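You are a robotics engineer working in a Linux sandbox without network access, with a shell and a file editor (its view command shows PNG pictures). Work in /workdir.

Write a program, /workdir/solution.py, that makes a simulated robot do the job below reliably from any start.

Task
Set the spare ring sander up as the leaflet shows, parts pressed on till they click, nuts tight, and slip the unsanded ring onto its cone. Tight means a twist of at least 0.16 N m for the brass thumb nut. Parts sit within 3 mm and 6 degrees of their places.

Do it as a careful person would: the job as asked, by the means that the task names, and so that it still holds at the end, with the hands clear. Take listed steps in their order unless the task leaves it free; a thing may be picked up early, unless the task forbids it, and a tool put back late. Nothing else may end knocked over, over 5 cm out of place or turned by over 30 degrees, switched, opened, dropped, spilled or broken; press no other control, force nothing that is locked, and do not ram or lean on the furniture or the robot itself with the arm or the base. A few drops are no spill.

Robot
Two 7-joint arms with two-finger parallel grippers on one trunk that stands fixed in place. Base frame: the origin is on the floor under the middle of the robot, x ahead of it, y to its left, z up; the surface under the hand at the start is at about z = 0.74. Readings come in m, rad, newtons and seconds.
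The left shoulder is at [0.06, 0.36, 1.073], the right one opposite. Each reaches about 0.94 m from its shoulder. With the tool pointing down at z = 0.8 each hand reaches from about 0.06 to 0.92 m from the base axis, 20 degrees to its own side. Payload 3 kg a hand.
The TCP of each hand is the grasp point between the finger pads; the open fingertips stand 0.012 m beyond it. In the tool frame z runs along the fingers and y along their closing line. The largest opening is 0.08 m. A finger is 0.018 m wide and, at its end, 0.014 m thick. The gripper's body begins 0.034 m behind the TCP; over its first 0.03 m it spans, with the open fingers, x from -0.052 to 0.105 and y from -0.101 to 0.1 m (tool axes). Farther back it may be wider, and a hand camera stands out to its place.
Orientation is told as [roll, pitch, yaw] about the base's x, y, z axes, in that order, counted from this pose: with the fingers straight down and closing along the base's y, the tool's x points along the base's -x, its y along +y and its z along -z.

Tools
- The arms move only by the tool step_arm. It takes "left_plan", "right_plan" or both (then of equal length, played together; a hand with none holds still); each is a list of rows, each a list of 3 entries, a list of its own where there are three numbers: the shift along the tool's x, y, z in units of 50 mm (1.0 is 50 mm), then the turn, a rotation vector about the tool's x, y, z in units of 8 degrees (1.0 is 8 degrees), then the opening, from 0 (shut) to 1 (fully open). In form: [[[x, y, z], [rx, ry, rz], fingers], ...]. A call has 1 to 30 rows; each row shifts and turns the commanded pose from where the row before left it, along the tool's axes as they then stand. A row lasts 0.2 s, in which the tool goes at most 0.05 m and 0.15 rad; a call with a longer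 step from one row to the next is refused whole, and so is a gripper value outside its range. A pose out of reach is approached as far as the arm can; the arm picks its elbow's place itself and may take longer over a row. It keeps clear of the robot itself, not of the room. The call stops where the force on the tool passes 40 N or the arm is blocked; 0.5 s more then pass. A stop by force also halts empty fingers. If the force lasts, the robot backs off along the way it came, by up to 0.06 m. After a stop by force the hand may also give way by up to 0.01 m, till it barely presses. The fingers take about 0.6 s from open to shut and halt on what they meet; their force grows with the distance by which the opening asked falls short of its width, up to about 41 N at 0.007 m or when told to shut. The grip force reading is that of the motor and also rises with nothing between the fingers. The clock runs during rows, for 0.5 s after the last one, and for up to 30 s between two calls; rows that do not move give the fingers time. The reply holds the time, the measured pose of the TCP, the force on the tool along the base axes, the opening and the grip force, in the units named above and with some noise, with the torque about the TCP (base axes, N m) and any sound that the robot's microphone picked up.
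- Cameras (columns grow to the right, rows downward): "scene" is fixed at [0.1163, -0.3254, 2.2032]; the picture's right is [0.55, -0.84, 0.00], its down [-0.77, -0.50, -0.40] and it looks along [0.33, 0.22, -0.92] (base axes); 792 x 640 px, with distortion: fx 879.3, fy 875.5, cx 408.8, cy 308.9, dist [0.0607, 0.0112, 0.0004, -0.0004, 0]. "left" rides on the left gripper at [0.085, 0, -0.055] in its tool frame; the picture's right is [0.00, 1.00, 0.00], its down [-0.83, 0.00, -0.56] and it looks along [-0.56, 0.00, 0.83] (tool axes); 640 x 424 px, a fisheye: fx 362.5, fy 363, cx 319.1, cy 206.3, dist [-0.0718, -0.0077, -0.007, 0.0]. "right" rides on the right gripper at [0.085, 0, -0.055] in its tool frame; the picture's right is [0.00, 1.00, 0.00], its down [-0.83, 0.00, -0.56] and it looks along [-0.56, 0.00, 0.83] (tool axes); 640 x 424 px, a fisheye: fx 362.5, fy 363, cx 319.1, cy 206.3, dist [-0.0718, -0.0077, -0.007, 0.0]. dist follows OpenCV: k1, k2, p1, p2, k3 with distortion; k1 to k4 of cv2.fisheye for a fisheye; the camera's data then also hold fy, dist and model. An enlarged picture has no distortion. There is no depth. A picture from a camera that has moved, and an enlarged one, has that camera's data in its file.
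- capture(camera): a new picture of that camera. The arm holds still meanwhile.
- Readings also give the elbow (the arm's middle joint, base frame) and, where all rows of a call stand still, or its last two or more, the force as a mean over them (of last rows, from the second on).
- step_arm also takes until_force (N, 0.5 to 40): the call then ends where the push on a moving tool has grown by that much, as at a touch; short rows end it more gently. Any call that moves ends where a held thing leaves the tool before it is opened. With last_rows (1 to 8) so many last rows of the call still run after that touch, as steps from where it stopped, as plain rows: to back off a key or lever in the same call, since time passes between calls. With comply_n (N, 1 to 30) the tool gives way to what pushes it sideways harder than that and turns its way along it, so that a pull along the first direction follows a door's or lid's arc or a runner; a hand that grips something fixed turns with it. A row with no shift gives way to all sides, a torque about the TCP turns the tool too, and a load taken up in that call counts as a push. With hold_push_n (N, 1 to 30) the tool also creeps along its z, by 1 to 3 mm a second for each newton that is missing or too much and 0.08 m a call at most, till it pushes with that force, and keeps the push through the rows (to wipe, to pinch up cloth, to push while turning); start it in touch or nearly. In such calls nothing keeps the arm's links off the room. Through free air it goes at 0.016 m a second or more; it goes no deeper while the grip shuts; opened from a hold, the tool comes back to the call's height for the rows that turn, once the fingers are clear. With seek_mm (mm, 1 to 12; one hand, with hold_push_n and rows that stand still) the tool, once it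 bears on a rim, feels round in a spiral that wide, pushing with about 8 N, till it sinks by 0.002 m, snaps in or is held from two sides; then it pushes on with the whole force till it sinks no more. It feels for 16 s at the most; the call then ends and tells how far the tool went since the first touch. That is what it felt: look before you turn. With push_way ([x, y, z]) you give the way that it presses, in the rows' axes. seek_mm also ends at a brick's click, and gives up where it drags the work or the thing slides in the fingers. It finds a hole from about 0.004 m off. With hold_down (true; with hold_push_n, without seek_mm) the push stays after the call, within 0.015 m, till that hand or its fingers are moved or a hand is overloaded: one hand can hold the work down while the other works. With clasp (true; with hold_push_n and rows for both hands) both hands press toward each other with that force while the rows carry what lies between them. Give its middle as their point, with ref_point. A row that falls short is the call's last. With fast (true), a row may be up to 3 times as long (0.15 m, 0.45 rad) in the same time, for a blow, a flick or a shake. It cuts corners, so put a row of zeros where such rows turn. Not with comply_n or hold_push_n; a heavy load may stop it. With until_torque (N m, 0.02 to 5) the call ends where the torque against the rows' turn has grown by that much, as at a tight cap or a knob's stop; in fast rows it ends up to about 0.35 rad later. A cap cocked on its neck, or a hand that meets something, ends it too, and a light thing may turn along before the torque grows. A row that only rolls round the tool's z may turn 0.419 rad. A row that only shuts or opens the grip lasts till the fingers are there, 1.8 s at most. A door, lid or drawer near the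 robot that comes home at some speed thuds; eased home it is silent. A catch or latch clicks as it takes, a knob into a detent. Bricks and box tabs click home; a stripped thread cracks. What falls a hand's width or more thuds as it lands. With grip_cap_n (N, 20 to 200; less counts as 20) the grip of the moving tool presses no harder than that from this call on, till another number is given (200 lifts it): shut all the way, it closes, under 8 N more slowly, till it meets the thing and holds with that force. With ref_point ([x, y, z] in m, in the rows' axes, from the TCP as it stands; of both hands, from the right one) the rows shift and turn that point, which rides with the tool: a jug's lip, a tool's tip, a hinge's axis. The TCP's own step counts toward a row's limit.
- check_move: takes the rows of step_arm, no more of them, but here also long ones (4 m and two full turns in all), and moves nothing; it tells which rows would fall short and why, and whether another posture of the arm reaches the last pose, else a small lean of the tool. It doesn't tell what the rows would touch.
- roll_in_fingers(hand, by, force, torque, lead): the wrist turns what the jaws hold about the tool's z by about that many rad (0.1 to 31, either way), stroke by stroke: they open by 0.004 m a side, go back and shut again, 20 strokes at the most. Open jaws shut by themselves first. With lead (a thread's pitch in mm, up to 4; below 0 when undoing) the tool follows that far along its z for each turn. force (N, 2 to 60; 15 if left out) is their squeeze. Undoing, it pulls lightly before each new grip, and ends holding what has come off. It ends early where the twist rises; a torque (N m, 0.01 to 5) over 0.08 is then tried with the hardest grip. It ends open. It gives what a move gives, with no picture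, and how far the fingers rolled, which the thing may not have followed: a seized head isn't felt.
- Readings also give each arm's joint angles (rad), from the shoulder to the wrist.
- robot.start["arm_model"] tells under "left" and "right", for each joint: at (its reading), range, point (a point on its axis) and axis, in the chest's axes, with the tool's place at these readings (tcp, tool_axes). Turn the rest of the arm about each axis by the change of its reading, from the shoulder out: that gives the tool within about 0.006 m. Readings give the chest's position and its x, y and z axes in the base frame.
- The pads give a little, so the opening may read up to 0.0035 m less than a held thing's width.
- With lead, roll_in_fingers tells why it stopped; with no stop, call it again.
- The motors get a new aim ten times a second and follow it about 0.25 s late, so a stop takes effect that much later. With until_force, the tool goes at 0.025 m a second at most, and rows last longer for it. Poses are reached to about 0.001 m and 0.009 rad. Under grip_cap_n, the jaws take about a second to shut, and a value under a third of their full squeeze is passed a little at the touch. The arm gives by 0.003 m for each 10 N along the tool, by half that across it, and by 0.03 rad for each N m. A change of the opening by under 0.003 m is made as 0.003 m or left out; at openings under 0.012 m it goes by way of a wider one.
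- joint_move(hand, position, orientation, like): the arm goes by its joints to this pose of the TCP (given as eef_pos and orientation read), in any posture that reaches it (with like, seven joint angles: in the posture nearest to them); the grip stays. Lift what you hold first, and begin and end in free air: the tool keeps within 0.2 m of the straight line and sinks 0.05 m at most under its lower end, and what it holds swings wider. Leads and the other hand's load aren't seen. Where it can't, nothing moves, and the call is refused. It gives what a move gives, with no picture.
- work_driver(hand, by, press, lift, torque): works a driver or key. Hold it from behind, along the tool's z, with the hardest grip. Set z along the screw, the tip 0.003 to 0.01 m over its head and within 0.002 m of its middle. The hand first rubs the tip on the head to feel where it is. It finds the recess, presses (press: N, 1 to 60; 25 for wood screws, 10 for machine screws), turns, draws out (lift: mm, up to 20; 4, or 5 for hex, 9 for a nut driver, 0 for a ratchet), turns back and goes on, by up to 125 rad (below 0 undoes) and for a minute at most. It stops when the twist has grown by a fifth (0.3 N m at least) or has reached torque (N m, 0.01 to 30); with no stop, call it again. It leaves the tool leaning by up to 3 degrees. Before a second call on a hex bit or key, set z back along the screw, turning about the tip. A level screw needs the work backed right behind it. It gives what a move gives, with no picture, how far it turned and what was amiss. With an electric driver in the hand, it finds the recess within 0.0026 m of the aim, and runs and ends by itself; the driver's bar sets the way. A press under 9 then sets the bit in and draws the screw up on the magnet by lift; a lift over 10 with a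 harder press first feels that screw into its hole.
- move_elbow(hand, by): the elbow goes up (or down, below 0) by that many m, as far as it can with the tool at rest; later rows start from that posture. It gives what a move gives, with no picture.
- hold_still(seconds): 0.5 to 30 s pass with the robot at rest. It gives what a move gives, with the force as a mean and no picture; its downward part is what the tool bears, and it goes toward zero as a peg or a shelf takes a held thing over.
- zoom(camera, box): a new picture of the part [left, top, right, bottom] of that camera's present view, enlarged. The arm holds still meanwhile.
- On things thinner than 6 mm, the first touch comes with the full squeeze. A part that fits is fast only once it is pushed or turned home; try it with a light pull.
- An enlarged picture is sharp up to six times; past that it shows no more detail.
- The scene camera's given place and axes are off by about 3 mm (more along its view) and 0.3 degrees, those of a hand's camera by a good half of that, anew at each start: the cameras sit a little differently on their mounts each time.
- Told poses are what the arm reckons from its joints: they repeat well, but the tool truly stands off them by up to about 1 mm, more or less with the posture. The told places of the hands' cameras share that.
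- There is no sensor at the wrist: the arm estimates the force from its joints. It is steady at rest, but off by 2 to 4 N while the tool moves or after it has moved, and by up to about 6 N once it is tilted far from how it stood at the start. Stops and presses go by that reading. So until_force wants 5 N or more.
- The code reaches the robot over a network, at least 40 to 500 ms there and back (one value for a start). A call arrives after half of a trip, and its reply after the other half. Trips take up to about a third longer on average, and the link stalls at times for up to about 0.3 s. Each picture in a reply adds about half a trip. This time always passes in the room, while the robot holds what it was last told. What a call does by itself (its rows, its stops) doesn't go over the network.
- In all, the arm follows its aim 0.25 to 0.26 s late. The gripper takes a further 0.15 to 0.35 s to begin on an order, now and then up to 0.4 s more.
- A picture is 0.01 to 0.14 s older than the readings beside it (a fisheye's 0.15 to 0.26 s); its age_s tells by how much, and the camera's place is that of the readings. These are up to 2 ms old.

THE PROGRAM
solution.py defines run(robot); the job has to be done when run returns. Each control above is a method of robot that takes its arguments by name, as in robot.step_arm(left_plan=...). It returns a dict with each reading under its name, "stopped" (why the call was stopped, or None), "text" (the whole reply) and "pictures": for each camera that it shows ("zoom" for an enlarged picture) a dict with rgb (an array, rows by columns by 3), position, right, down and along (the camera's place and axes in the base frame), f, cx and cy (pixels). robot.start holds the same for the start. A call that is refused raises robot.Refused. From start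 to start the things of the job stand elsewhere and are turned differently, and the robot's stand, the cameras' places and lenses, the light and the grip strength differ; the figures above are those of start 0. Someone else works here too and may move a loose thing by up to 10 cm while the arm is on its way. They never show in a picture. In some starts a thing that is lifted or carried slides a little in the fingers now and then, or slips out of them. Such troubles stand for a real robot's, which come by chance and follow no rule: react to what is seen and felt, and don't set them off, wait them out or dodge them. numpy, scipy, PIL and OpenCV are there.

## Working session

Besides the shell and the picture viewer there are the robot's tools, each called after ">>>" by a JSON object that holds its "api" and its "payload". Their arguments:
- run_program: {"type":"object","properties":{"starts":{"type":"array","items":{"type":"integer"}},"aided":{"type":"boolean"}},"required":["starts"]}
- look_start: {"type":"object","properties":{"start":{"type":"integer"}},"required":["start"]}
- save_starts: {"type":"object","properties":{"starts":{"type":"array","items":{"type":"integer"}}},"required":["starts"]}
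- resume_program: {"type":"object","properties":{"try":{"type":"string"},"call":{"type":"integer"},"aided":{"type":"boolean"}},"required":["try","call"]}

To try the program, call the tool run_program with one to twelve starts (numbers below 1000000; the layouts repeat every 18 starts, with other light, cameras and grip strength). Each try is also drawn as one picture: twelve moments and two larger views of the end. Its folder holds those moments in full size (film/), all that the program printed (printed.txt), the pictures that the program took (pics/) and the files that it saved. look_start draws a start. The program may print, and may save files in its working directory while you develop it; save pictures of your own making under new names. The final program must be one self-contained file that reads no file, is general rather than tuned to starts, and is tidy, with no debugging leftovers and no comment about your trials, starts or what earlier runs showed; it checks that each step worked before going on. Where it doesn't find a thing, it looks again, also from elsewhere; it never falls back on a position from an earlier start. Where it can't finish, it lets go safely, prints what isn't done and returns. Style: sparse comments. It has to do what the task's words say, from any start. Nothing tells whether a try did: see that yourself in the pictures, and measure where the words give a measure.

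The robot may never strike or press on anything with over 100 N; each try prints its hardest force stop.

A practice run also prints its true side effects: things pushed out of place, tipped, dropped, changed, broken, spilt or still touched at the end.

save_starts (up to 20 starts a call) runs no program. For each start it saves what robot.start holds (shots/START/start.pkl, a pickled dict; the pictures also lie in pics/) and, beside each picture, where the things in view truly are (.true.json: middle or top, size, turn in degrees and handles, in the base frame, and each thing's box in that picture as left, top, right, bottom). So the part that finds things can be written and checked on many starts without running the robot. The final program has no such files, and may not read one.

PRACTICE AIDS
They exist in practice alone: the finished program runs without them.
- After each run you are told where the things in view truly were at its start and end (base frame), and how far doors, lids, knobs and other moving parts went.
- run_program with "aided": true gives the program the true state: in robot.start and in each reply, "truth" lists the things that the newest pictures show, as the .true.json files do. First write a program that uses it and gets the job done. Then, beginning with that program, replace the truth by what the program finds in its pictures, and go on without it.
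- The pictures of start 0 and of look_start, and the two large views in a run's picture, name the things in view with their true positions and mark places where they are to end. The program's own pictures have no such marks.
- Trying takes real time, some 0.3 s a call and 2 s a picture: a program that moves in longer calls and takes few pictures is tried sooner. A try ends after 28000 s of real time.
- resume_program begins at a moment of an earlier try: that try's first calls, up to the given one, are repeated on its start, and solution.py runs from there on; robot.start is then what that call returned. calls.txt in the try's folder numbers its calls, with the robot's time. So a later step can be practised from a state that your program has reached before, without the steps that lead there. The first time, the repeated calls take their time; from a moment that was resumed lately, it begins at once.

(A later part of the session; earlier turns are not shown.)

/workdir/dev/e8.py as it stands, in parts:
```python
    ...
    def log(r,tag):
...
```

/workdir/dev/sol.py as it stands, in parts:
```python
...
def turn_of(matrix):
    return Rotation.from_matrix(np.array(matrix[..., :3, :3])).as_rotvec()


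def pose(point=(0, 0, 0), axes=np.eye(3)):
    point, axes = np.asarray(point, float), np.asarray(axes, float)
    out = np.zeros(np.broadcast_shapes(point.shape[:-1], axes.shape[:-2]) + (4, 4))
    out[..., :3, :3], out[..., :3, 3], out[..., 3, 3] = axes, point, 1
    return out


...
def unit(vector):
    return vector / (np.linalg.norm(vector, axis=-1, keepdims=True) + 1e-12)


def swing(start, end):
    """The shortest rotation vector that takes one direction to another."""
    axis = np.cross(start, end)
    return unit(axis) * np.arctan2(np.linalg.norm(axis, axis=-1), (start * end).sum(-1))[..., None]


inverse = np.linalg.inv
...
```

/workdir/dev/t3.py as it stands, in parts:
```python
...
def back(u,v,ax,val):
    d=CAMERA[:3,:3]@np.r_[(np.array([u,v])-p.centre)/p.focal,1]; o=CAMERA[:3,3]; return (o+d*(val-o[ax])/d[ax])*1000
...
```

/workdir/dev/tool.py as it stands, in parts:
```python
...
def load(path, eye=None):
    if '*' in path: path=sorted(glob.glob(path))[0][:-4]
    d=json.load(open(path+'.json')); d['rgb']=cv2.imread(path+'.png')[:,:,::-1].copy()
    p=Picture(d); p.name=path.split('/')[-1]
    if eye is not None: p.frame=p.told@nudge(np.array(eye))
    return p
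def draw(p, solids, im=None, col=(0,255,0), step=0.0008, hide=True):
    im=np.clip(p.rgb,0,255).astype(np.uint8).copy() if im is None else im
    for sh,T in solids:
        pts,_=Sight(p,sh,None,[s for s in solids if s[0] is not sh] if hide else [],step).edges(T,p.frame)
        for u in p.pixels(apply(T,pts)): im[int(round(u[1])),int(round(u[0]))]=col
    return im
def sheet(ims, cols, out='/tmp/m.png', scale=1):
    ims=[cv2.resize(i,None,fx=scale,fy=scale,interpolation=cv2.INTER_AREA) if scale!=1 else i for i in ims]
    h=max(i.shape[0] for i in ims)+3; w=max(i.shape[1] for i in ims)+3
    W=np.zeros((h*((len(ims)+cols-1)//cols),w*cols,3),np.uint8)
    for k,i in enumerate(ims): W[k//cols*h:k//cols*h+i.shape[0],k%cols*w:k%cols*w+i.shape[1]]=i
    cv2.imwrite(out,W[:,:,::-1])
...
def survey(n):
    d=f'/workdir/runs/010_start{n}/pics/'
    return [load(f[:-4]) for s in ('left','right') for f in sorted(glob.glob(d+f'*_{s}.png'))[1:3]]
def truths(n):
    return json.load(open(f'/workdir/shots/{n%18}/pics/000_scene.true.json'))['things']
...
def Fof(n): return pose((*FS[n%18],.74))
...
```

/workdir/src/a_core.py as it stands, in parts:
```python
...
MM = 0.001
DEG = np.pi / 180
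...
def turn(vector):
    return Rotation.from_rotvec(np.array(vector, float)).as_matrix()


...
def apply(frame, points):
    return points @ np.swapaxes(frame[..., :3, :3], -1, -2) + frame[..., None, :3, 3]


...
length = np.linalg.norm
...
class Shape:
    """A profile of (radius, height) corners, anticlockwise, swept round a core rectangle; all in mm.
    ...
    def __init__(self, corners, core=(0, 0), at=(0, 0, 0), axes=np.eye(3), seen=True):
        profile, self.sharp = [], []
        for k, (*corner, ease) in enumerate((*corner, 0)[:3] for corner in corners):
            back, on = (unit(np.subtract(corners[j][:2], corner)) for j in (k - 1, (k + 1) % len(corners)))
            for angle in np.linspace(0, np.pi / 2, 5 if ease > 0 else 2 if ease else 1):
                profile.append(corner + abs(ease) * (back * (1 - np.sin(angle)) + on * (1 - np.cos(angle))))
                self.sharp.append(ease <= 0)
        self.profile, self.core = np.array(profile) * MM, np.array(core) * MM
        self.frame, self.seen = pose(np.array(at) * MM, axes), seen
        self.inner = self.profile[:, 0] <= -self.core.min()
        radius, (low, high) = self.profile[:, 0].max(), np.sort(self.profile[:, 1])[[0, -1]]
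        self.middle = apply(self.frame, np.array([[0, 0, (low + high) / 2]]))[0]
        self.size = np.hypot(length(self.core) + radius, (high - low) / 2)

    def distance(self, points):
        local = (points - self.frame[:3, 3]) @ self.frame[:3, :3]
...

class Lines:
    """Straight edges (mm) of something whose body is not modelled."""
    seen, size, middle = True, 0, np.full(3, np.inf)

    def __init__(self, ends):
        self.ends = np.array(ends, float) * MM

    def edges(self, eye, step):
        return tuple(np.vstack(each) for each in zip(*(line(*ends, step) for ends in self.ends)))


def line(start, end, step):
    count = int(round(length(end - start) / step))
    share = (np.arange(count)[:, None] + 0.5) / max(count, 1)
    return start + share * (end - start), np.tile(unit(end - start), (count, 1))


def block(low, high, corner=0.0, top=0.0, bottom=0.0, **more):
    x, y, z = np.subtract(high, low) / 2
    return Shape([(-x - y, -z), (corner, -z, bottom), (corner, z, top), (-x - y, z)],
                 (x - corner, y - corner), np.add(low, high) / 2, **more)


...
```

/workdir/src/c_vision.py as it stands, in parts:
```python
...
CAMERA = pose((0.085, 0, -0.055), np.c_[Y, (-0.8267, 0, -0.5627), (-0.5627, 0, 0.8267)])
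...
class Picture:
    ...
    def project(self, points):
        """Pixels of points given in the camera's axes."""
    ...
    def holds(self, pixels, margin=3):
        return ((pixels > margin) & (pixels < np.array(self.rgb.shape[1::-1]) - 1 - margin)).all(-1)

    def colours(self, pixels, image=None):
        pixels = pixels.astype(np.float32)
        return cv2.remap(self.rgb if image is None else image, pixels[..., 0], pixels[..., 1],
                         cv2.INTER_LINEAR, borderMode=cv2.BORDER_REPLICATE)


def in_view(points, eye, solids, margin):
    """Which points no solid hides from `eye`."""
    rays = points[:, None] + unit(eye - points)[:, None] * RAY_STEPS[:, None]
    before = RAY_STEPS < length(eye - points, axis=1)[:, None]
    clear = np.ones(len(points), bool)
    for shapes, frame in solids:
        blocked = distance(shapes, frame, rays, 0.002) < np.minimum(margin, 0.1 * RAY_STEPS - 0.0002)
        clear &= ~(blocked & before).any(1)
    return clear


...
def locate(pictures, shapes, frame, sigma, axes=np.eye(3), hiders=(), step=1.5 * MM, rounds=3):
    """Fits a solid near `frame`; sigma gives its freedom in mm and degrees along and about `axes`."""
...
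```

View /tmp/m.png

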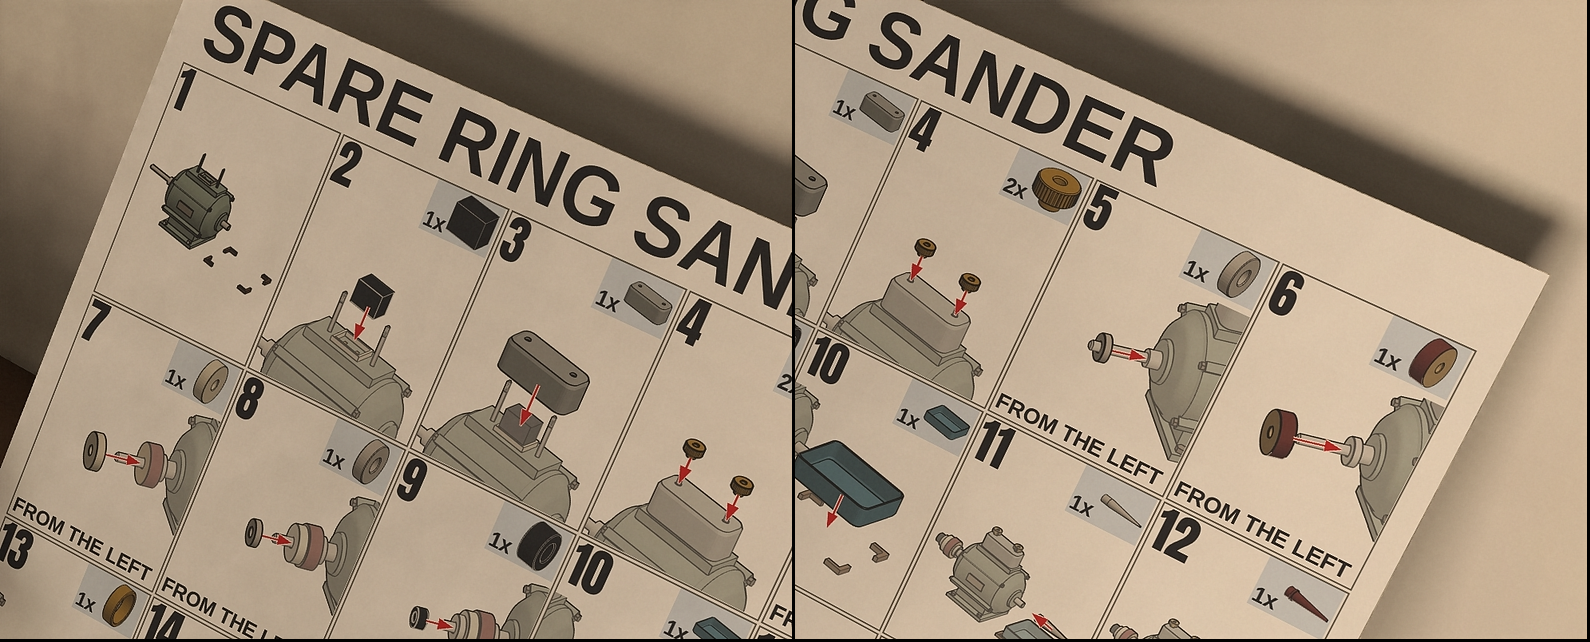

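```bash
cd /workdir && python - <<'E'
s=open('src/a_core.py').read()
s=s.replace('''        radius, (low, high) = self.profile[:, 0].max(), np.sort(self.profile[:, 1])[[0, -1]]
        self.middle = apply(self.frame, np.array([[0, 0, (low + high) / 2]]))[0]
        self.size = np.hypot(length(self.core) + radius, (high - low) / 2)
''','''        radius, (low, high) = self.profile[:, 0].max(), np.sort(self.profile[:, 1])[[0, -1]]
        middle = apply(self.frame, np.array([[0, 0, (low + high) / 2]]))[0]
        half = np.abs(axes) @ np.r_[self.core + radius, (high - low) / 2]
        self.low, self.high = middle - half, middle + half
''')
a=s.index('class Lines:'); b=s.index('def line(')
s=s[:a]+'''class Lines:
    """Edges, as chains of points in mm, of something whose body is not modelled."""
    seen, low, high = True, np.full(3, np.inf), np.full(3, -np.inf)

    def __init__(self, *chains):
        self.chains = [np.array(chain, float) * MM for chain in chains]

    def skin(self, step):
        return np.zeros((0, 3))

    def edges(self, eye, step):
        found = [line(*ends, step) for chain in self.chains for ends in zip(chain, chain[1:])]
        return tuple(np.vstack(each) for each in zip(*found))


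'''+s[b:]
s=s.replace("count = int(round(length(end - start) / step))\n    share = (np.arange(count)[:, None] + 0.5) / max(count, 1)","count = max(1, round(length(end - start) / step))\n    share = (np.arange(count)[:, None] + 0.5) / count")
a=s.index('def block(')
s=s[:a]+'''def block(one, other, corner=0.0, top=0.0, bottom=0.0, **more):
    x, y, z = np.abs(np.subtract(one, other)) / 2
    return Shape([(-x - y, -z), (corner, -z, bottom), (corner, z, top), (-x - y, z)],
                 (x - corner, y - corner), np.add(one, other) / 2, **more)


def tube(radius, bore, width, bevel=0.6, bore_bevel=0.8):
    half = width / 2
    return Shape([(bore, -half, -bore_bevel), (radius, -half, -bevel), (radius, half, -bevel), (bore, half, -bore_bevel)])


def circle(middle, radius):
    return [np.add(middle, (radius * np.cos(angle), radius * np.sin(angle), 0)) for angle in np.arange(21) * 18 * DEG]


def skin(shapes, step):
    return np.vstack([shape.skin(step) for shape in shapes])


def distance(shapes, frame, points, within=0.03):
    """Distance of points from shapes that stand at `frame`; beyond `within` it is not worked out."""
    local = (points.reshape(-1, 3) - frame[:3, 3]) @ frame[:3, :3]
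    out = np.full(len(local), within)
    low, high = local.min(0, initial=np.inf) - within, local.max(0, initial=-np.inf) + within
    for shape in shapes:
        if (shape.low < high).all() and (shape.high > low).all():
            near = ((local > shape.low - within) & (local < shape.high + within)).all(1)
            if near.any():
                out[near] = np.minimum(out[near], shape.distance(local[near]))
    return out.reshape(points.shape[:-1])
'''
open('src/a_core.py','w').write(s)
E
cat > src/b_models.py <<'E'


# ---------------------------------------------------------------- the things

BOTH = (-1, 1)
ALONG_Y = turn(-X * np.pi / 2)
AXIS = dict(at=(0, 0, 88), axes=ALONG_Y)

# The motor's frame lies on the bench under its middle; the long shaft points along +y.
STUDS = [Shape([(0, 162), (2.95, 162), (2.95, 216.4, -0.8), (0, 216.4)], at=(0, 36.4 * s, 0)) for s in BOTH]
TOP = [block((-25, -56.7, 140), (25, 56.7, 162), 1, 1),
       Shape([(0, 162), (3, 162), (3, 168.3, 0.8), (0, 168.3, 0.8)], (13.4, 20.3)),
       *(block((-2.85, 7.15 * s, 161), (2.85, 12.85 * s, 162.2)) for s in BOTH), *STUDS]
HUBS = Shape([(0, -94.7), (26.4, -94.7, 1.5), (26.4, 94.7, 1.5), (0, 94.7)], **AXIS)
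SHAFT = [HUBS, Shape([(0, 94.7), (11, 94.7), (11, 111, -0.6), (5.9, 111), (5.9, 182, -2), (0, 182)], **AXIS)]
STUB = [HUBS, Shape([(0, -120.8), (8, -120.8, -1.25), (8, -94.7), (0, -94.7)], **AXIS)]
BRACKETS = [block((64.1 * s, 72.7 * t - 195, 0), corner, 0.5, 0.5) for s in BOTH for t in BOTH
            for corner in ((58.1 * s, 52 * t - 195, 8.3), (39.5 * s, 78.7 * t - 195, 8.3))]
CASING = [Shape([(0, -88), (27, -88), (46, -81), (58, -70), (65, -55), (65, 55), (58, 70), (46, 81), (27, 88), (0, 88)],
                seen=False, **AXIS),
          *(Shape([(0, -69), (9, -69), (9, 69), (0, 69)], at=(51 * s, 0, 88 + 51 * t), axes=ALONG_Y, seen=False)
            for s in BOTH for t in BOTH),
          block((-55, -50, 0), (55, 50, 40), seen=False), block((-69, -26, 70), (-60, 26, 106), seen=False),
          block((-63.6, -58.2, 0), (63.6, 58.2, 8.4), 2, 2), block((55, -27, 62), (91.4, 27, 116), 3, 3)]
MOTOR = [*CASING, *TOP, *SHAFT, STUB[1], *BRACKETS]
BOARD = block((-212, -412, 0), (-138, 350, 8), seen=False)
FIXTURES = [BOARD, block((-203, -395, 0), (-147, 325, 14), seen=False),
            block((290, -900, 0), (400, 1200, 900), seen=False), block((-80, 555, 0), (60, 1200, 130), seen=False)]

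# A leaflet's frame lies in the middle of its front foot.
LEAFLET = [Shape([(-90, 0), (0, 0), (-90, 266)], (90.01, 300), at=(0, 0, 0), seen=False)]
E
cd dev && cat > t9.py <<'E'
from tool import *
# leaflet corners by hand-free fit: lines in two survey pictures + scene
def leaf(d):
    w,dx,h,z0=d
    return [Lines([(dx,-w,h),(0,-w,z0),(0,w,z0),(dx,w,h),(dx,-w,h)])]
ims=[]
for n in (18,19,22,29):
    p=load(f'/workdir/runs/010_start{n}/pics/*_scene.png'.replace('*_','0[3-9]?_').replace('0[3-9]?_scene','*[1-9]*_scene'))
    ims.append(p.rgb.astype(np.uint8))
sheet(ims,2)
E
python t9.py
```

```text
(no output)
```

```bash
cd /workdir/dev && python - <<'E'
from tool import *
for n in range(18):
    F=Fof(n)[:3,3]; seen=set()
    for cam in ('scene','left','right'):
        for t in json.load(open(f'/workdir/shots/{n}/pics/000_{cam}.true.json'))['things']:
            if ('leaf' in t['name'] or 'card' in t['name'] or 'sheet' in t['name']) and t['name'] not in seen: seen.add(t['name']); print(n,t['name'],np.round(np.array(t['centre'])-F,3).tolist(),t['size'],t['yaw'],t['tilt'])
print(set(t['name'] for n in range(18) for t in truths(n)))
E
```

```text
4 leaflet [0.184, -0.363, 0.133] [0.42, 0.193, 0.265] -90.0 0
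9 leaflet [0.163, -0.374, 0.133] [0.42, 0.193, 0.265] -91.0 0
14 leaflet [0.181, -0.376, 0.133] [0.42, 0.193, 0.265] -97.0 0
{'steel flange', 'leaflet', 'black locking collar', 'brass clamp ring', 'emery drum', 'blue dust pan', 'capacitor cover', 'steel taper', 'black capacitor', 'hard felt wheel', 'sandpaper cone', 'brass thumb nut', 'unsanded ring'}
```

```bash
cd /workdir/dev && rm -f /tmp/m.png && cat > t9.py <<'E'
from tool import *
ims=[]
for n,c,yaw in ((22,(.184,-.363),0),(27,(.163,-.374),-1)):
    T=Fof(n)@pose((*c,0),turn(Z*yaw*DEG))@pose((-.0965,0,0))
    ps=[load(f'/workdir/shots/{n%18}/pics/000_scene'),survey(n)[3]]
    for p in ps:
        im=None
        for dx,col in ((96,(0,255,0)),(134,(255,0,0))):
            im=draw(p,[([Lines([(dx,-210,265),(0,-210,0),(0,210,0),(dx,210,265),(dx,-210,265)])],T)],im,col,step=.002)
        ims.append(im)
sheet(ims,4,scale=.65)
E
python t9.py
```

```text
(no output)
```

View /tmp/m.png

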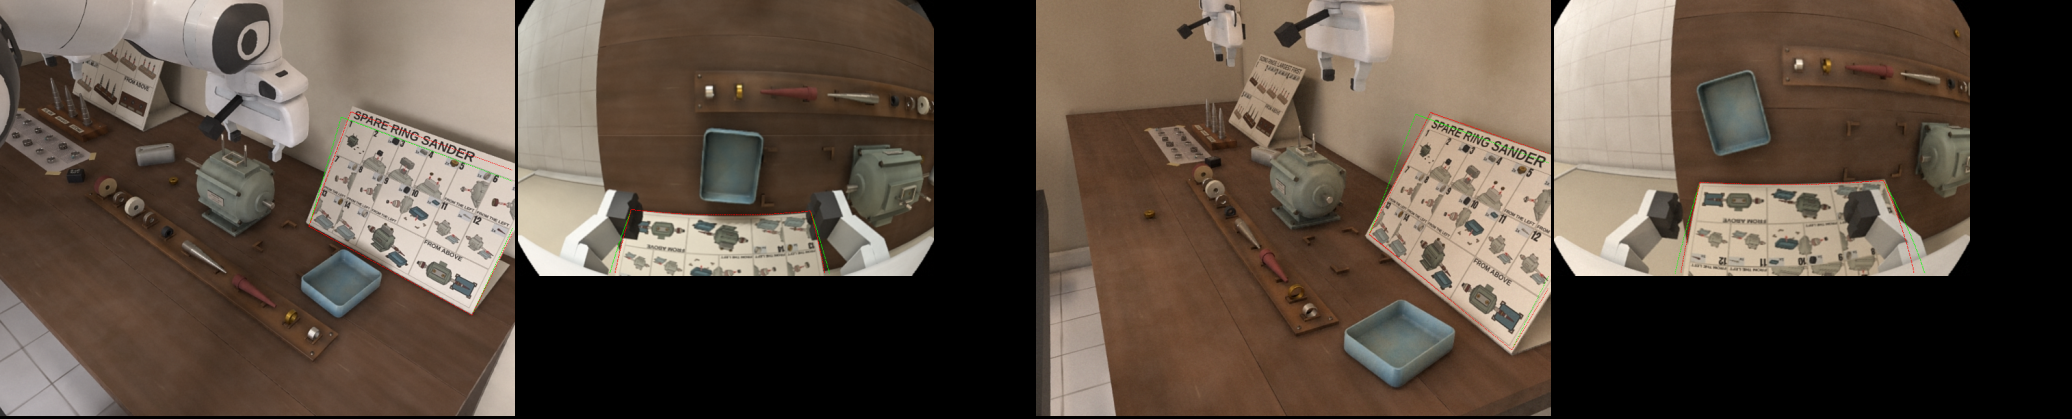

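```bash
cd /workdir && python - <<'E'
s=open('src/b_models.py').read()
s=s[:s.index("# A leaflet's frame")]+'''# A leaflet's frame lies in the middle of its front foot.
LEAFLET = [block((-3, -218, -40), (50, 218, 303), axes=turn(Y * 27 * DEG), about=True, seen=False)]

HAND = [block((-22, -102, -64), (22, 102, -34)), block((-32, -102, -107), (32, 102, -64)),
        block((-52, -16, -77), (-22, 16, -41)), block((22, -13, -80), (110, 13, -45)),
        block((-25, -88, -147), (25, 88, -110)), Shape([(0, -160), (44, -160), (44, -107), (0, -107)])]
PAD = [block((-9, 0, -5), (9, 14.5, 12))]
FINGER = [*PAD, block((-10.5, 10, -34), (10.5, 26, -20)),
          block((-10.5, 5.6, -22), (10.5, 19.6, -5), axes=turn(X * 31 * DEG))]


def finger_frames(gap):
    return [pose(Y * gap / 2), pose(-Y * gap / 2, turn(Z * np.pi))]


def pad_lines(gap):
    chains = [[(8.78, 2, 10.4), (8.78, 13.8, 10.4)], [(8.78, 2, -4.83), (8.78, 9, -4.83)],
              [(8.78, 9.47, 9.9), (8.78, 9.47, -4.3)], [(8.78, 14.35, 9.7), (8.78, 14.35, -4.1)],
              [(-8.78, 2, -4.83), (-8.78, 6.5, -4.83)]]
    return [Lines(*((chain + Y * gap / MM / 2) * (1, s, 1) for chain in chains for s in BOTH))]


HAND_SKIN, PAD_SKIN, FINGER_SKIN = skin(HAND, 11 * MM), skin(PAD, 3 * MM), skin(FINGER[1:], 7 * MM)
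FINGER_ROOM = np.r_[np.full(len(PAD_SKIN), 1.2 * MM), np.full(len(FINGER_SKIN), 2.5 * MM)]
HAND_ROOM = np.r_[FINGER_ROOM, FINGER_ROOM, np.full(len(HAND_SKIN), 5 * MM)]
SPARE = 11 * MM


def hand_points(gap):
    return np.vstack([*(apply(frame, np.r_[PAD_SKIN, FINGER_SKIN]) for frame in finger_frames(gap)), HAND_SKIN])


def hand_solids(hand, gap):
    return [(HAND, hand), *((FINGER, hand @ frame) for frame in finger_frames(gap))]


# Colours against the bench's wood: log brightness, log red/green, log blue/green; then their spreads.
BLACK = (-0.3, -0.2, 0.15), (0.35, 0.07, 0.09)
GREY = (0.5, -0.19, 0.12), (0.3, 0.06, 0.07)
STEEL = (0.7, -0.18, 0.12), (0.6, 0.09, 0.1)
WHITE = (0.88, -0.18, 0.1), (0.35, 0.07, 0.08)
RED = (-0.08, 0.33, 0.11), (0.5, 0.12, 0.12)
BRASS = (0.1, 0.0, -0.7), (0.9, 0.25, 0.3)
BLUE = (0.35, -0.38, 0.21), (0.4, 0.07, 0.08)
GREEN = (0.45, -0.28, 0.12), (0.45, 0.045, 0.06)

SPINS = [Z * angle * DEG for angle in range(0, 360, 15)]
HALF_TURNS = [Z * 0, Z * np.pi]
FLAT, ON_EDGE, ON_SIDE, UPSET = Z * 0, Y * np.pi / 2, X * np.pi / 2, X * np.pi


class Kind:
    """A sort of part. `holds` are (middle, closing axis, width) in mm, `twins` the turns that leave it alike,
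    `rests` the turns in which it can lie, the handiest first."""

    def __init__(self, name, shapes, colour, holds, twins=SPINS, rests=(FLAT, ON_EDGE), squeeze=200):
        self.name, self.shapes, self.colour, self.squeeze = name, shapes, colour, squeeze
        self.points = skin(shapes, 6 * MM)
        self.twins = pose(axes=turn(twins))
        self.round = twins is SPINS
        self.rests = [pose(-Z * (self.points @ axes[2]).min(), axes) for axes in turn(rests)]
        grips, self.widths, self.costs = [], [], []
        for middle, closing, width in holds:
            level = np.c_[np.cross(closing, np.roll(closing, 1)), closing, np.roll(closing, 1)]
            axes = turn(np.arange(0, 360, 5)[:, None] * DEG * closing) @ level
            for side in (0, 4, -4, 7.5, -7.5):
                for depth in (2, 6, 8.5, 10):
                    grips.append(pose((middle - axes @ (side, 0, depth)) * MM, axes))
                    self.widths += [width * MM] * len(axes)
                    self.costs += [0.3 * (side / 7.5) ** 2 + 0.3 * ((depth - 2) / 6.5) ** 4] * len(axes)
        self.grips, self.widths, self.costs = np.vstack(grips), np.array(self.widths), np.array(self.costs)


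def disc(name, colour, radius, *sizes):
    return Kind(name, [tube(radius, *sizes)], colour, [((0, 0, 0), Y, 2 * radius)])


CAPACITOR = Kind('capacitor', [block((-13, -20, -16), (13, 20, 16), 1.5, 1.5, 1.5)], BLACK,
                 [(middle, closing * s, width) for s in BOTH for middle, closing, width in (
                     ((0, 0, 0), X, 26), ((0, 0, 7), X, 26), ((0, 0, 0), Z, 32), ((-5, 0, 0), Z, 32),
                     ((0, 0, 0), Y, 40), *(((6 * t, 0, 9 * u), Y, 40) for t in BOTH for u in BOTH))],
                 [FLAT], (FLAT, ON_EDGE, -ON_EDGE, ON_SIDE, -ON_SIDE, UPSET))
COVER = Kind('capacitor cover',
             [Shape([(9.8, -21), (12.3, -21), (12.3, 21, 7), (-60, 21), (-60, 18.5), (9.8, 18.5)], (11.1, 41.7)),
              Lines(*(circle((0, 36.5 * s, 21), 3.7) for s in BOTH))], GREY,
             [((0, 0, height), X * s, 46.8) for s in BOTH for height in (6, -8)] + [((0, 0, 0), Z * s, 42) for s in BOTH],
             HALF_TURNS, (FLAT, ON_EDGE, -ON_EDGE, UPSET))
NUT = Kind('thumb nut', [Shape([(3.25, -8), (5.3, -8), (5.3, -1.6), (11.2, -1.6, -0.5), (11.2, 8, -0.5), (3.25, 8, -0.8)])],
           BRASS, [((0, 0, 3), Y, 22.7)], rests=(FLAT, ON_EDGE, UPSET))
FLANGE = disc('flange', STEEL, 16.5, 6.2, 10)
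DRUM = disc('emery drum', RED, 26.5, 6.25, 20)
FELT = disc('felt wheel', WHITE, 23.5, 6.25, 14)
COLLAR = disc('locking collar', BLACK, 13, 6.2, 14)
PAN = Kind('dust pan',
           [Shape([(-120, -18), (11, -18, 5), (11, 18, 0.8), (8.2, 18, 0.8), (8.2, -15.5, 3), (-120, -15.5)], (44, 59))],
           BLUE, [(middle, closing * s, 2.8) for s in BOTH for t in BOTH
                  for middle, closing in (((53.6 * t, 0, 8), X), ((0, 68.6 * t, 8), Y))], HALF_TURNS, [FLAT])
TAPER = Kind('steel taper',
             [Shape([(8, -67.5, -0.5), (10.84, -67.5, -0.5), (10.84, -45), (10.84, -37.8, 2), (1.43, 67.5), (0, 67.5),
                     (0, -43), (8, -43)])], STEEL, [((0, 0, -47), Y, 21.7)], rests=[Y * 95 * DEG])
CONE = Kind('sandpaper cone',
            [Shape([(11.36, -55), (13, -55), (11.9, -42.4), (13.9, -42.4), (13.9, -37), (11.4, -37), (3.06, 55), (0, 55),
                    (0, 52), (1.6, 52)])], RED, [((0, 0, -42), Y, 27)], rests=[Y * 96.5 * DEG], squeeze=20)
CLAMP = disc('clamp ring', BRASS, 14, 11.34, 8.85, 0.55, 0.5)
RING = disc('unsanded ring', STEEL, 11, 9.57, 11.95, 0.32, 0.33)


class Seat:
    """Where a part goes, in the motor's frame and in mm: it enters along -`way` over the last `depth`.
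    `site` is what it is aimed at, `pocket` its place in the rack, `fork` the opening that bears on its back."""

    def __init__(self, kind, middle, way, depth, site, pocket=None, clicks=False, fork=None):
        self.kind, self.way, self.depth, self.site, self.clicks = kind, way, depth * MM, site, clicks
        self.frame = pose(np.array(middle) * MM, turn(swing(Z, way)))
        self.pocket = pocket and pose(np.array((-175, *pocket)) * MM, self.frame[:3, :3])
        self.fork = fork and fork * MM


SEATS = [Seat(CAPACITOR, (0, 0, 178), Z, 6.3, TOP, clicks=True, fork=1),
         Seat(COVER, (0, 0, 183), Z, 54.5, TOP),
         Seat(NUT, (0, 36.4, 218), Z, 6.4, STUDS),
         Seat(NUT, (0, -36.4, 218), Z, 6.4, STUDS),
         Seat(FLANGE, (0, 116, 88), Y, 71, SHAFT, (245, 24.5), fork=16),
         Seat(DRUM, (0, 131, 88), Y, 61, SHAFT, (305, 34.5), fork=16),
         Seat(FELT, (0, 148, 88), Y, 41, SHAFT, (180, 31.5), fork=16),
         Seat(FLANGE, (0, 160, 88), Y, 27, SHAFT, (120, 24.5), fork=16),
         Seat(COLLAR, (0, 172.5, 88), Y, 16.5, SHAFT, (55, 21), clicks=True, fork=14),
         Seat(PAN, (0, -195, 18), Z, 8.3, BRACKETS),
         Seat(TAPER, (0, -166, 88), -Y, 22.3, STUB, (-77, 20), clicks=True, fork=1),
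         Seat(CONE, (0, -190, 88), -Y, 98.5, STUB, (-230, 21), clicks=True, fork=1),
         Seat(CLAMP, (0, -158, 88), -Y, 91.5, STUB, (-325, 22), clicks=True, fork=24),
         Seat(RING, (0, -177, 88), -Y, 74, STUB, (-380, 19), fork=20)]
'''
s=s.replace("LEAFLET = [block((-3, -218, -40), (50, 218, 303), axes=turn(Y * 27 * DEG), about=True, seen=False)]","LEAFLET = [block((54, -218, -40), (107, 218, 277), axes=turn(Y * 27 * DEG), seen=False)]")
open('src/b_models.py','w').write(s)

s=open('src/c_vision.py').read()
s=s.replace("from","from",1)
s=s.replace('''

def in_view(''','''
    def likeness(self, colour):
        """How much each pixel looks like that colour, from 0 to 1."""
        light = np.log(cv2.GaussianBlur(self.rgb, (0, 0), 0.8) + 6)
        tints = np.dstack([light.mean(2), light[..., 0] - light[..., 1], light[..., 2] - light[..., 1]])
        warmth = tints[..., 1] - tints[..., 2]
        low, high = np.percentile(warmth, (65, 95))
        wood = np.median(tints[(warmth >= low) & (warmth <= high)], axis=0)
        return (1 / (1 + (((tints - wood - colour[0]) / colour[1]) ** 2).sum(2) ** 2 / 4)).astype(np.float32)

    def uncovered(self, solids):
        """1 at the pixels that none of the solids covers."""
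        free = np.ones(self.rgb.shape[:2], np.float32)
        for shapes, frame in [*solids, *self.hiders]:
            points = apply(inverse(self.frame) @ frame, skin(shapes, 5 * MM))
            pixels = self.project(points)
            shown = self.holds(pixels, -60) & (points[:, 2] > 0.01)
            for pixel, span in zip(pixels[shown], length(points[shown], axis=1)):
                cv2.circle(free, pixel.astype(int).tolist(), int(1 + 4 * MM * self.focal[0] / span), 0, -1)
        return free


def spot(views, half, low, high, yaws, cell=3 * MM):
    """Patches of that half size on the level plane between two corners: (score, place, yaw), best first.
    `views` are (picture, likeness, uncovered)."""
    rim = 12 * MM
    pad = int(length(half + rim) / cell) + 1
    xs, ys = (np.arange(-pad, (high[k] - low[k]) / cell + pad) * cell + low[k] for k in (0, 1))
    grid = np.stack(np.broadcast_arrays(xs[:, None], ys, low[2]), -1)
    met, seen = np.zeros((2, *grid.shape[:2]), np.float32)
    for picture, likeness, free in views:
        pixels = picture.pixels(grid)
        steep = unit(picture.frame[:3, 3] - grid)[..., 2]
        weight = picture.holds(pixels) * picture.colours(pixels, free) * steep ** 4
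        met, seen = met + weight * picture.colours(pixels, likeness), seen + weight
    share = (met / (seen + 0.02)).astype(np.float32)
    around = np.stack(np.meshgrid(*[np.arange(-pad, pad + 1) * cell] * 2, indexing='ij'), -1)
    scores = []
    for yaw in yaws:
        beyond = (np.abs(around @ turn(Z * yaw)[:2, :2]) - half).max(-1)
        inside, outside = beyond < 0, (beyond > cell) & (beyond < rim + cell)
        scores.append(cv2.filter2D(share, -1, inside / inside.sum() - outside / outside.sum())[pad:-pad, pad:-pad])
    best = np.max(scores, axis=0)
    size = 2 * int(max(half) / cell) + 5
    peaks = np.argwhere((best >= cv2.dilate(best, np.ones((size, size)))) & (best > 0.12))
    found = [(best[i, j], grid[i + pad, j + pad], yaws[np.argmax([score[i, j] for score in scores])]) for i, j in peaks]
    return sorted(found, key=lambda each: -each[0])


def label_upright(picture, frame):
    """The capacitor's frame, turned so that its print, if in view, stands upright on the -x face."""
    def print_shown(frame):
        if unit(picture.frame[:3, 3] - frame[:3, 3]) @ frame[:3, 0] > -0.3:
            return 0
        face = np.stack(np.broadcast_arrays(-13, np.linspace(-11, 11, 60), np.linspace(6.5, 10.5, 8)[:, None]), -1) * MM
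        upper, lower = (np.log(picture.colours(picture.pixels(apply(frame, face * (1, 1, s)))).mean(2) + 6).std()
                        for s in (1, -1))
        return upper - 2 * lower

    options = [frame @ pose(axes=turn(axis * np.pi)) for axis in (0 * X, X, Y, Z)]
    best = max(options, key=print_shown)
    return best if print_shown(best) > 0.1 else frame


def in_view(''')
open('src/c_vision.py','w').write(s)
E
cd dev && cat > t10.py <<'E'
from tool import *
t0=time.time()
for n in range(18,30):
    F=Fof(n); ps=survey(n); ps=[ps[0],ps[1],ps[3]]
    for p in ps: p.hiders=hand_solids(p.frame@inverse(CAMERA),.08)
    t0=time.time()
    free=[p.uncovered([]) for p in ps]
    r=spot([(p,p.likeness(GREEN),f) for p,f in zip(ps,free)],np.array((.065,.085)),(.45,-.5,.85),(.95,.5,.85),np.arange(-30,31,6)*DEG,5*MM)
    s=f'{n} motor '+str([(round(float(a),2),((b-F[:3,3])[:2]*1000).round().tolist(),round(c/DEG)) for a,b,c in r[:2]])
    T=pose((*r[0][1][:2],.74),turn(Z*r[0][2]))
    T,q=locate(ps,MOTOR,T,(15,15,3,0,0,5),step=4*MM); T,q=locate(ps,MOTOR,T,(4,4,2,0,0,1.5),step=3*MM)
    s+=f' fit {(T-F)[:3,3]*1000} {turn_of(T)[2]/DEG:.2f} q {q:.2f} t {time.time()-t0:.1f}'; print(s)
    solids=[(MOTOR,T)]+[(k.kind.shapes,T@k.pocket) for k in SEATS if k.pocket is not None]
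    free=[p.uncovered(solids) for p in ps]
    r=spot([(p,p.likeness(WHITE),f) for p,f in zip(ps,free)],np.array((.012,.21)),T[:3,3]+(.03,-.7,0),T[:3,3]+(.2,.9,0),np.arange(-12,13,3)*DEG)
    print('   leaf',[(round(float(a),2),((b-F[:3,3])[:2]*1000).round().tolist(),round(c/DEG)) for a,b,c in r[:4]])
    solids+=[(LEAFLET,pose(b-X*.012,turn(Z*c))) for a,b,c in r[:2]]
    free=[p.uncovered(solids) for p in ps]
    for k,name in ((CAPACITOR,'black capacitor'),(COVER,'capacitor cover'),(NUT,'brass thumb nut'),(PAN,'blue dust pan')):
        rest=k.rests[1 if k is CAPACITOR else 0]; P=apply(rest,k.points); z=.74+.7*P[:,2].max()
        r=spot([(p,p.likeness(k.colour),f) for p,f in zip(ps,free)],np.abs(P[:,:2]).max(0),(*(T[:2,3]+(-.42,-.62)),z),(*(T[:2,3]+(.26,.53)),z),np.arange(0,180,15)*DEG)
        tr=[np.array(t['centre']) for t in truths(n) if t['name']==name]
        print('   ',k.name,[(round(float(a),2),round(1000*min([length((b-c_)[:2]) for c_ in tr]+[9]))) for a,b,c in r[:5]],len(tr))
E
time python t10.py
```

```text
18 motor [(0.49, [23.0, -10.0], -18), (0.14, [123.0, -405.0], 6)] fit [ 11.94 -18.85  -0.79] -15.03 q 0.24 t 3.0
   leaf [(0.37, [123.0, -413.0], 3)]
    capacitor [(0.71, 2), (0.22, 388), (0.18, 279), (0.16, 263), (0.16, 447)] 1
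    capacitor cover [(0.51, 314), (0.46, 4), (0.22, 391), (0.22, 235), (0.14, 298)] 1
    thumb nut [(0.78, 1), (0.58, 3), (0.56, 483)] 2
    dust pan [(0.73, 4)] 1
19 motor [(0.42, [-22.0, -15.0], 30), (0.22, [123.0, -200.0], -12)] fit [-9.8   8.02  2.01] 34.46 q 0.30 t 2.7
   leaf [(0.32, [116.0, 697.0], 0), (0.27, [128.0, -194.0], 0), (0.27, [128.0, -191.0], 0), (0.27, [128.0, -188.0], 0)]
    capacitor [(0.66, 2), (0.36, 261), (0.34, 282), (0.23, 402), (0.21, 502)] 1
    capacitor cover [(0.5, 12), (0.25, 273), (0.19, 427)] 1
    thumb nut [(0.77, 3), (0.69, 3), (0.58, 335)] 2
    dust pan [(0.5, 25)] 1
20 motor [(0.54, [-22.0, 5.0], -18)] fit [-30.87   5.6   -0.91] -19.62 q 0.25 t 2.8
   leaf [(0.35, [128.0, -256.0], 0)]
    capacitor [(0.25, 9000), (0.17, 9000), (0.16, 9000), (0.14, 9000), (0.12, 9000)] 0
    capacitor cover [(0.43, 543), (0.43, 546), (0.28, 360), (0.23, 6), (0.16, 291)] 1
    thumb nut [(0.79, 2), (0.77, 3), (0.61, 450)] 2
    dust pan [(0.77, 2)] 1
21 motor [(0.46, [8.0, 25.0], 30), (0.22, [93.0, -290.0], 0)] fit [-3.15  1.89  0.73] 31.98 q 0.30 t 3.0
   leaf [(0.44, [99.0, -326.0], -9)]
    capacitor [(0.44, 5), (0.25, 158), (0.15, 344)] 1
    capacitor cover [(0.41, 347), (0.39, 5), (0.16, 344), (0.14, 285), (0.14, 109)] 1
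    thumb nut [(0.76, 3), (0.53, 3), (0.44, 574)] 2
    dust pan [(0.74, 2)] 1
22 motor [(0.4, [13.0, 30.0], 24), (0.22, [98.0, -290.0], 0)] fit [13.91 23.33 -1.03] 21.44 q 0.26 t 3.0
   leaf [(0.32, [101.0, -386.0], 0), (0.32, [101.0, -383.0], 0), (0.32, [101.0, -380.0], 0), (0.32, [101.0, -377.0], 0)]
    capacitor [(0.52, 2), (0.19, 124), (0.18, 392)] 1
    capacitor cover [(0.42, 7), (0.28, 237), (0.27, 236), (0.17, 468), (0.14, 301)] 1
    thumb nut [(0.77, 2), (0.77, 3), (0.43, 571)] 2
    dust pan [(0.62, 2)] 1
23 motor [(0.46, [13.0, 20.0], 30), (0.13, [103.0, -330.0], -6)] fit [-4.73 -5.01 -0.56] 34.36 q 0.34 t 3.0
   leaf [(0.21, [94.0, -435.0], 0), (0.21, [94.0, -432.0], 0), (0.21, [94.0, -429.0], 0), (0.21, [94.0, -426.0], 0)]
    capacitor [(0.67, 3), (0.21, 544), (0.21, 441), (0.14, 528)] 1
    capacitor cover [(0.44, 376), (0.43, 3), (0.23, 287), (0.19, 313), (0.15, 244)] 1
    thumb nut [(0.76, 4), (0.75, 5), (0.54, 605)] 2
    dust pan [(0.76, 4)] 1
24 motor [(0.5, [18.0, -5.0], 0), (0.2, [98.0, -420.0], 0)] fit [ 1.16 -2.7  -2.33] -0.26 q 0.65 t 3.0
   leaf [(0.3, [109.0, -478.0], -3)]
    capacitor [(0.5, 3), (0.23, 367)] 1
    capacitor cover [(0.36, 6), (0.31, 327), (0.17, 387)] 1
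    thumb nut [(0.75, 2), (0.6, 4)] 2
    dust pan [(0.61, 5)] 1
25 motor [(0.52, [18.0, -10.0], -18)] fit [ 0.84 -0.46 -0.05] -14.71 q 0.30 t 2.9
   leaf [(0.43, [112.0, -484.0], 0), (0.43, [112.0, -481.0], 0), (0.43, [112.0, -478.0], 0), (0.43, [112.0, -475.0], 0)]
    capacitor [(0.67, 4), (0.26, 423), (0.25, 407), (0.21, 330), (0.17, 260)] 1
    capacitor cover [(0.47, 2), (0.29, 609), (0.19, 283), (0.16, 160), (0.15, 508)] 1
    thumb nut [(0.81, 3), (0.76, 1), (0.56, 469)] 2
    dust pan [(0.82, 2)] 1
26 motor [(0.53, [-22.0, 5.0], -24), (0.17, [103.0, -390.0], 0)] fit [-13.9    4.56  -0.28] -24.47 q 0.26 t 3.0
   leaf [(0.38, [121.0, -308.0], 3)]
    capacitor [(0.17, 459), (0.16, 205), (0.14, 293), (0.14, 229)] 1
    capacitor cover [(0.5, 3), (0.4, 331), (0.4, 332), (0.4, 334), (0.4, 335)] 1
    thumb nut [(0.8, 3), (0.6, 564), (0.43, 2)] 2
    dust pan [(0.79, 5)] 1
27 motor [(0.56, [-17.0, -5.0], 0), (0.15, [88.0, -415.0], 0)] fit [ 0.52 -1.44  2.39] -0.21 q 0.60 t 2.9
   leaf [(0.46, [76.0, -410.0], 0)]
    capacitor [(0.67, 3), (0.19, 191), (0.16, 250), (0.14, 80)] 1
    capacitor cover [(0.48, 7), (0.2, 209), (0.19, 276)] 1
    thumb nut [(0.72, 3)] 2
    dust pan [(0.77, 1)] 1
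28 motor [(0.47, [18.0, 10.0], 6), (0.29, [93.0, -340.0], 0)] fit [ 0.24  0.22 -1.96] 0.00 q 0.60 t 3.0
   leaf [(0.32, [102.0, -367.0], -3)]
    capacitor [(0.34, 161), (0.21, 327), (0.19, 297), (0.15, 279), (0.14, 369)] 1
    capacitor cover [(0.58, 3), (0.31, 500), (0.21, 201), (0.2, 198)] 1
    thumb nut [(0.79, 3), (0.5, 7)] 2
    dust pan [(0.57, 3)] 1
29 motor [(0.53, [13.0, -0.0], 0), (0.18, [78.0, -430.0], -18)] fit [-0.77  1.72  0.29] 0.11 q 0.63 t 2.8
   leaf [(0.22, [86.0, -338.0], -12)]
    capacitor [(0.24, 17), (0.13, 218)] 1
    capacitor cover [(0.54, 6), (0.26, 291)] 1
    thumb nut [(0.79, 2), (0.45, 2)] 2
    dust pan [(0.75, 1)] 1
real	0m58.350s
user	1m5.525s
sys	0m0.765s
```

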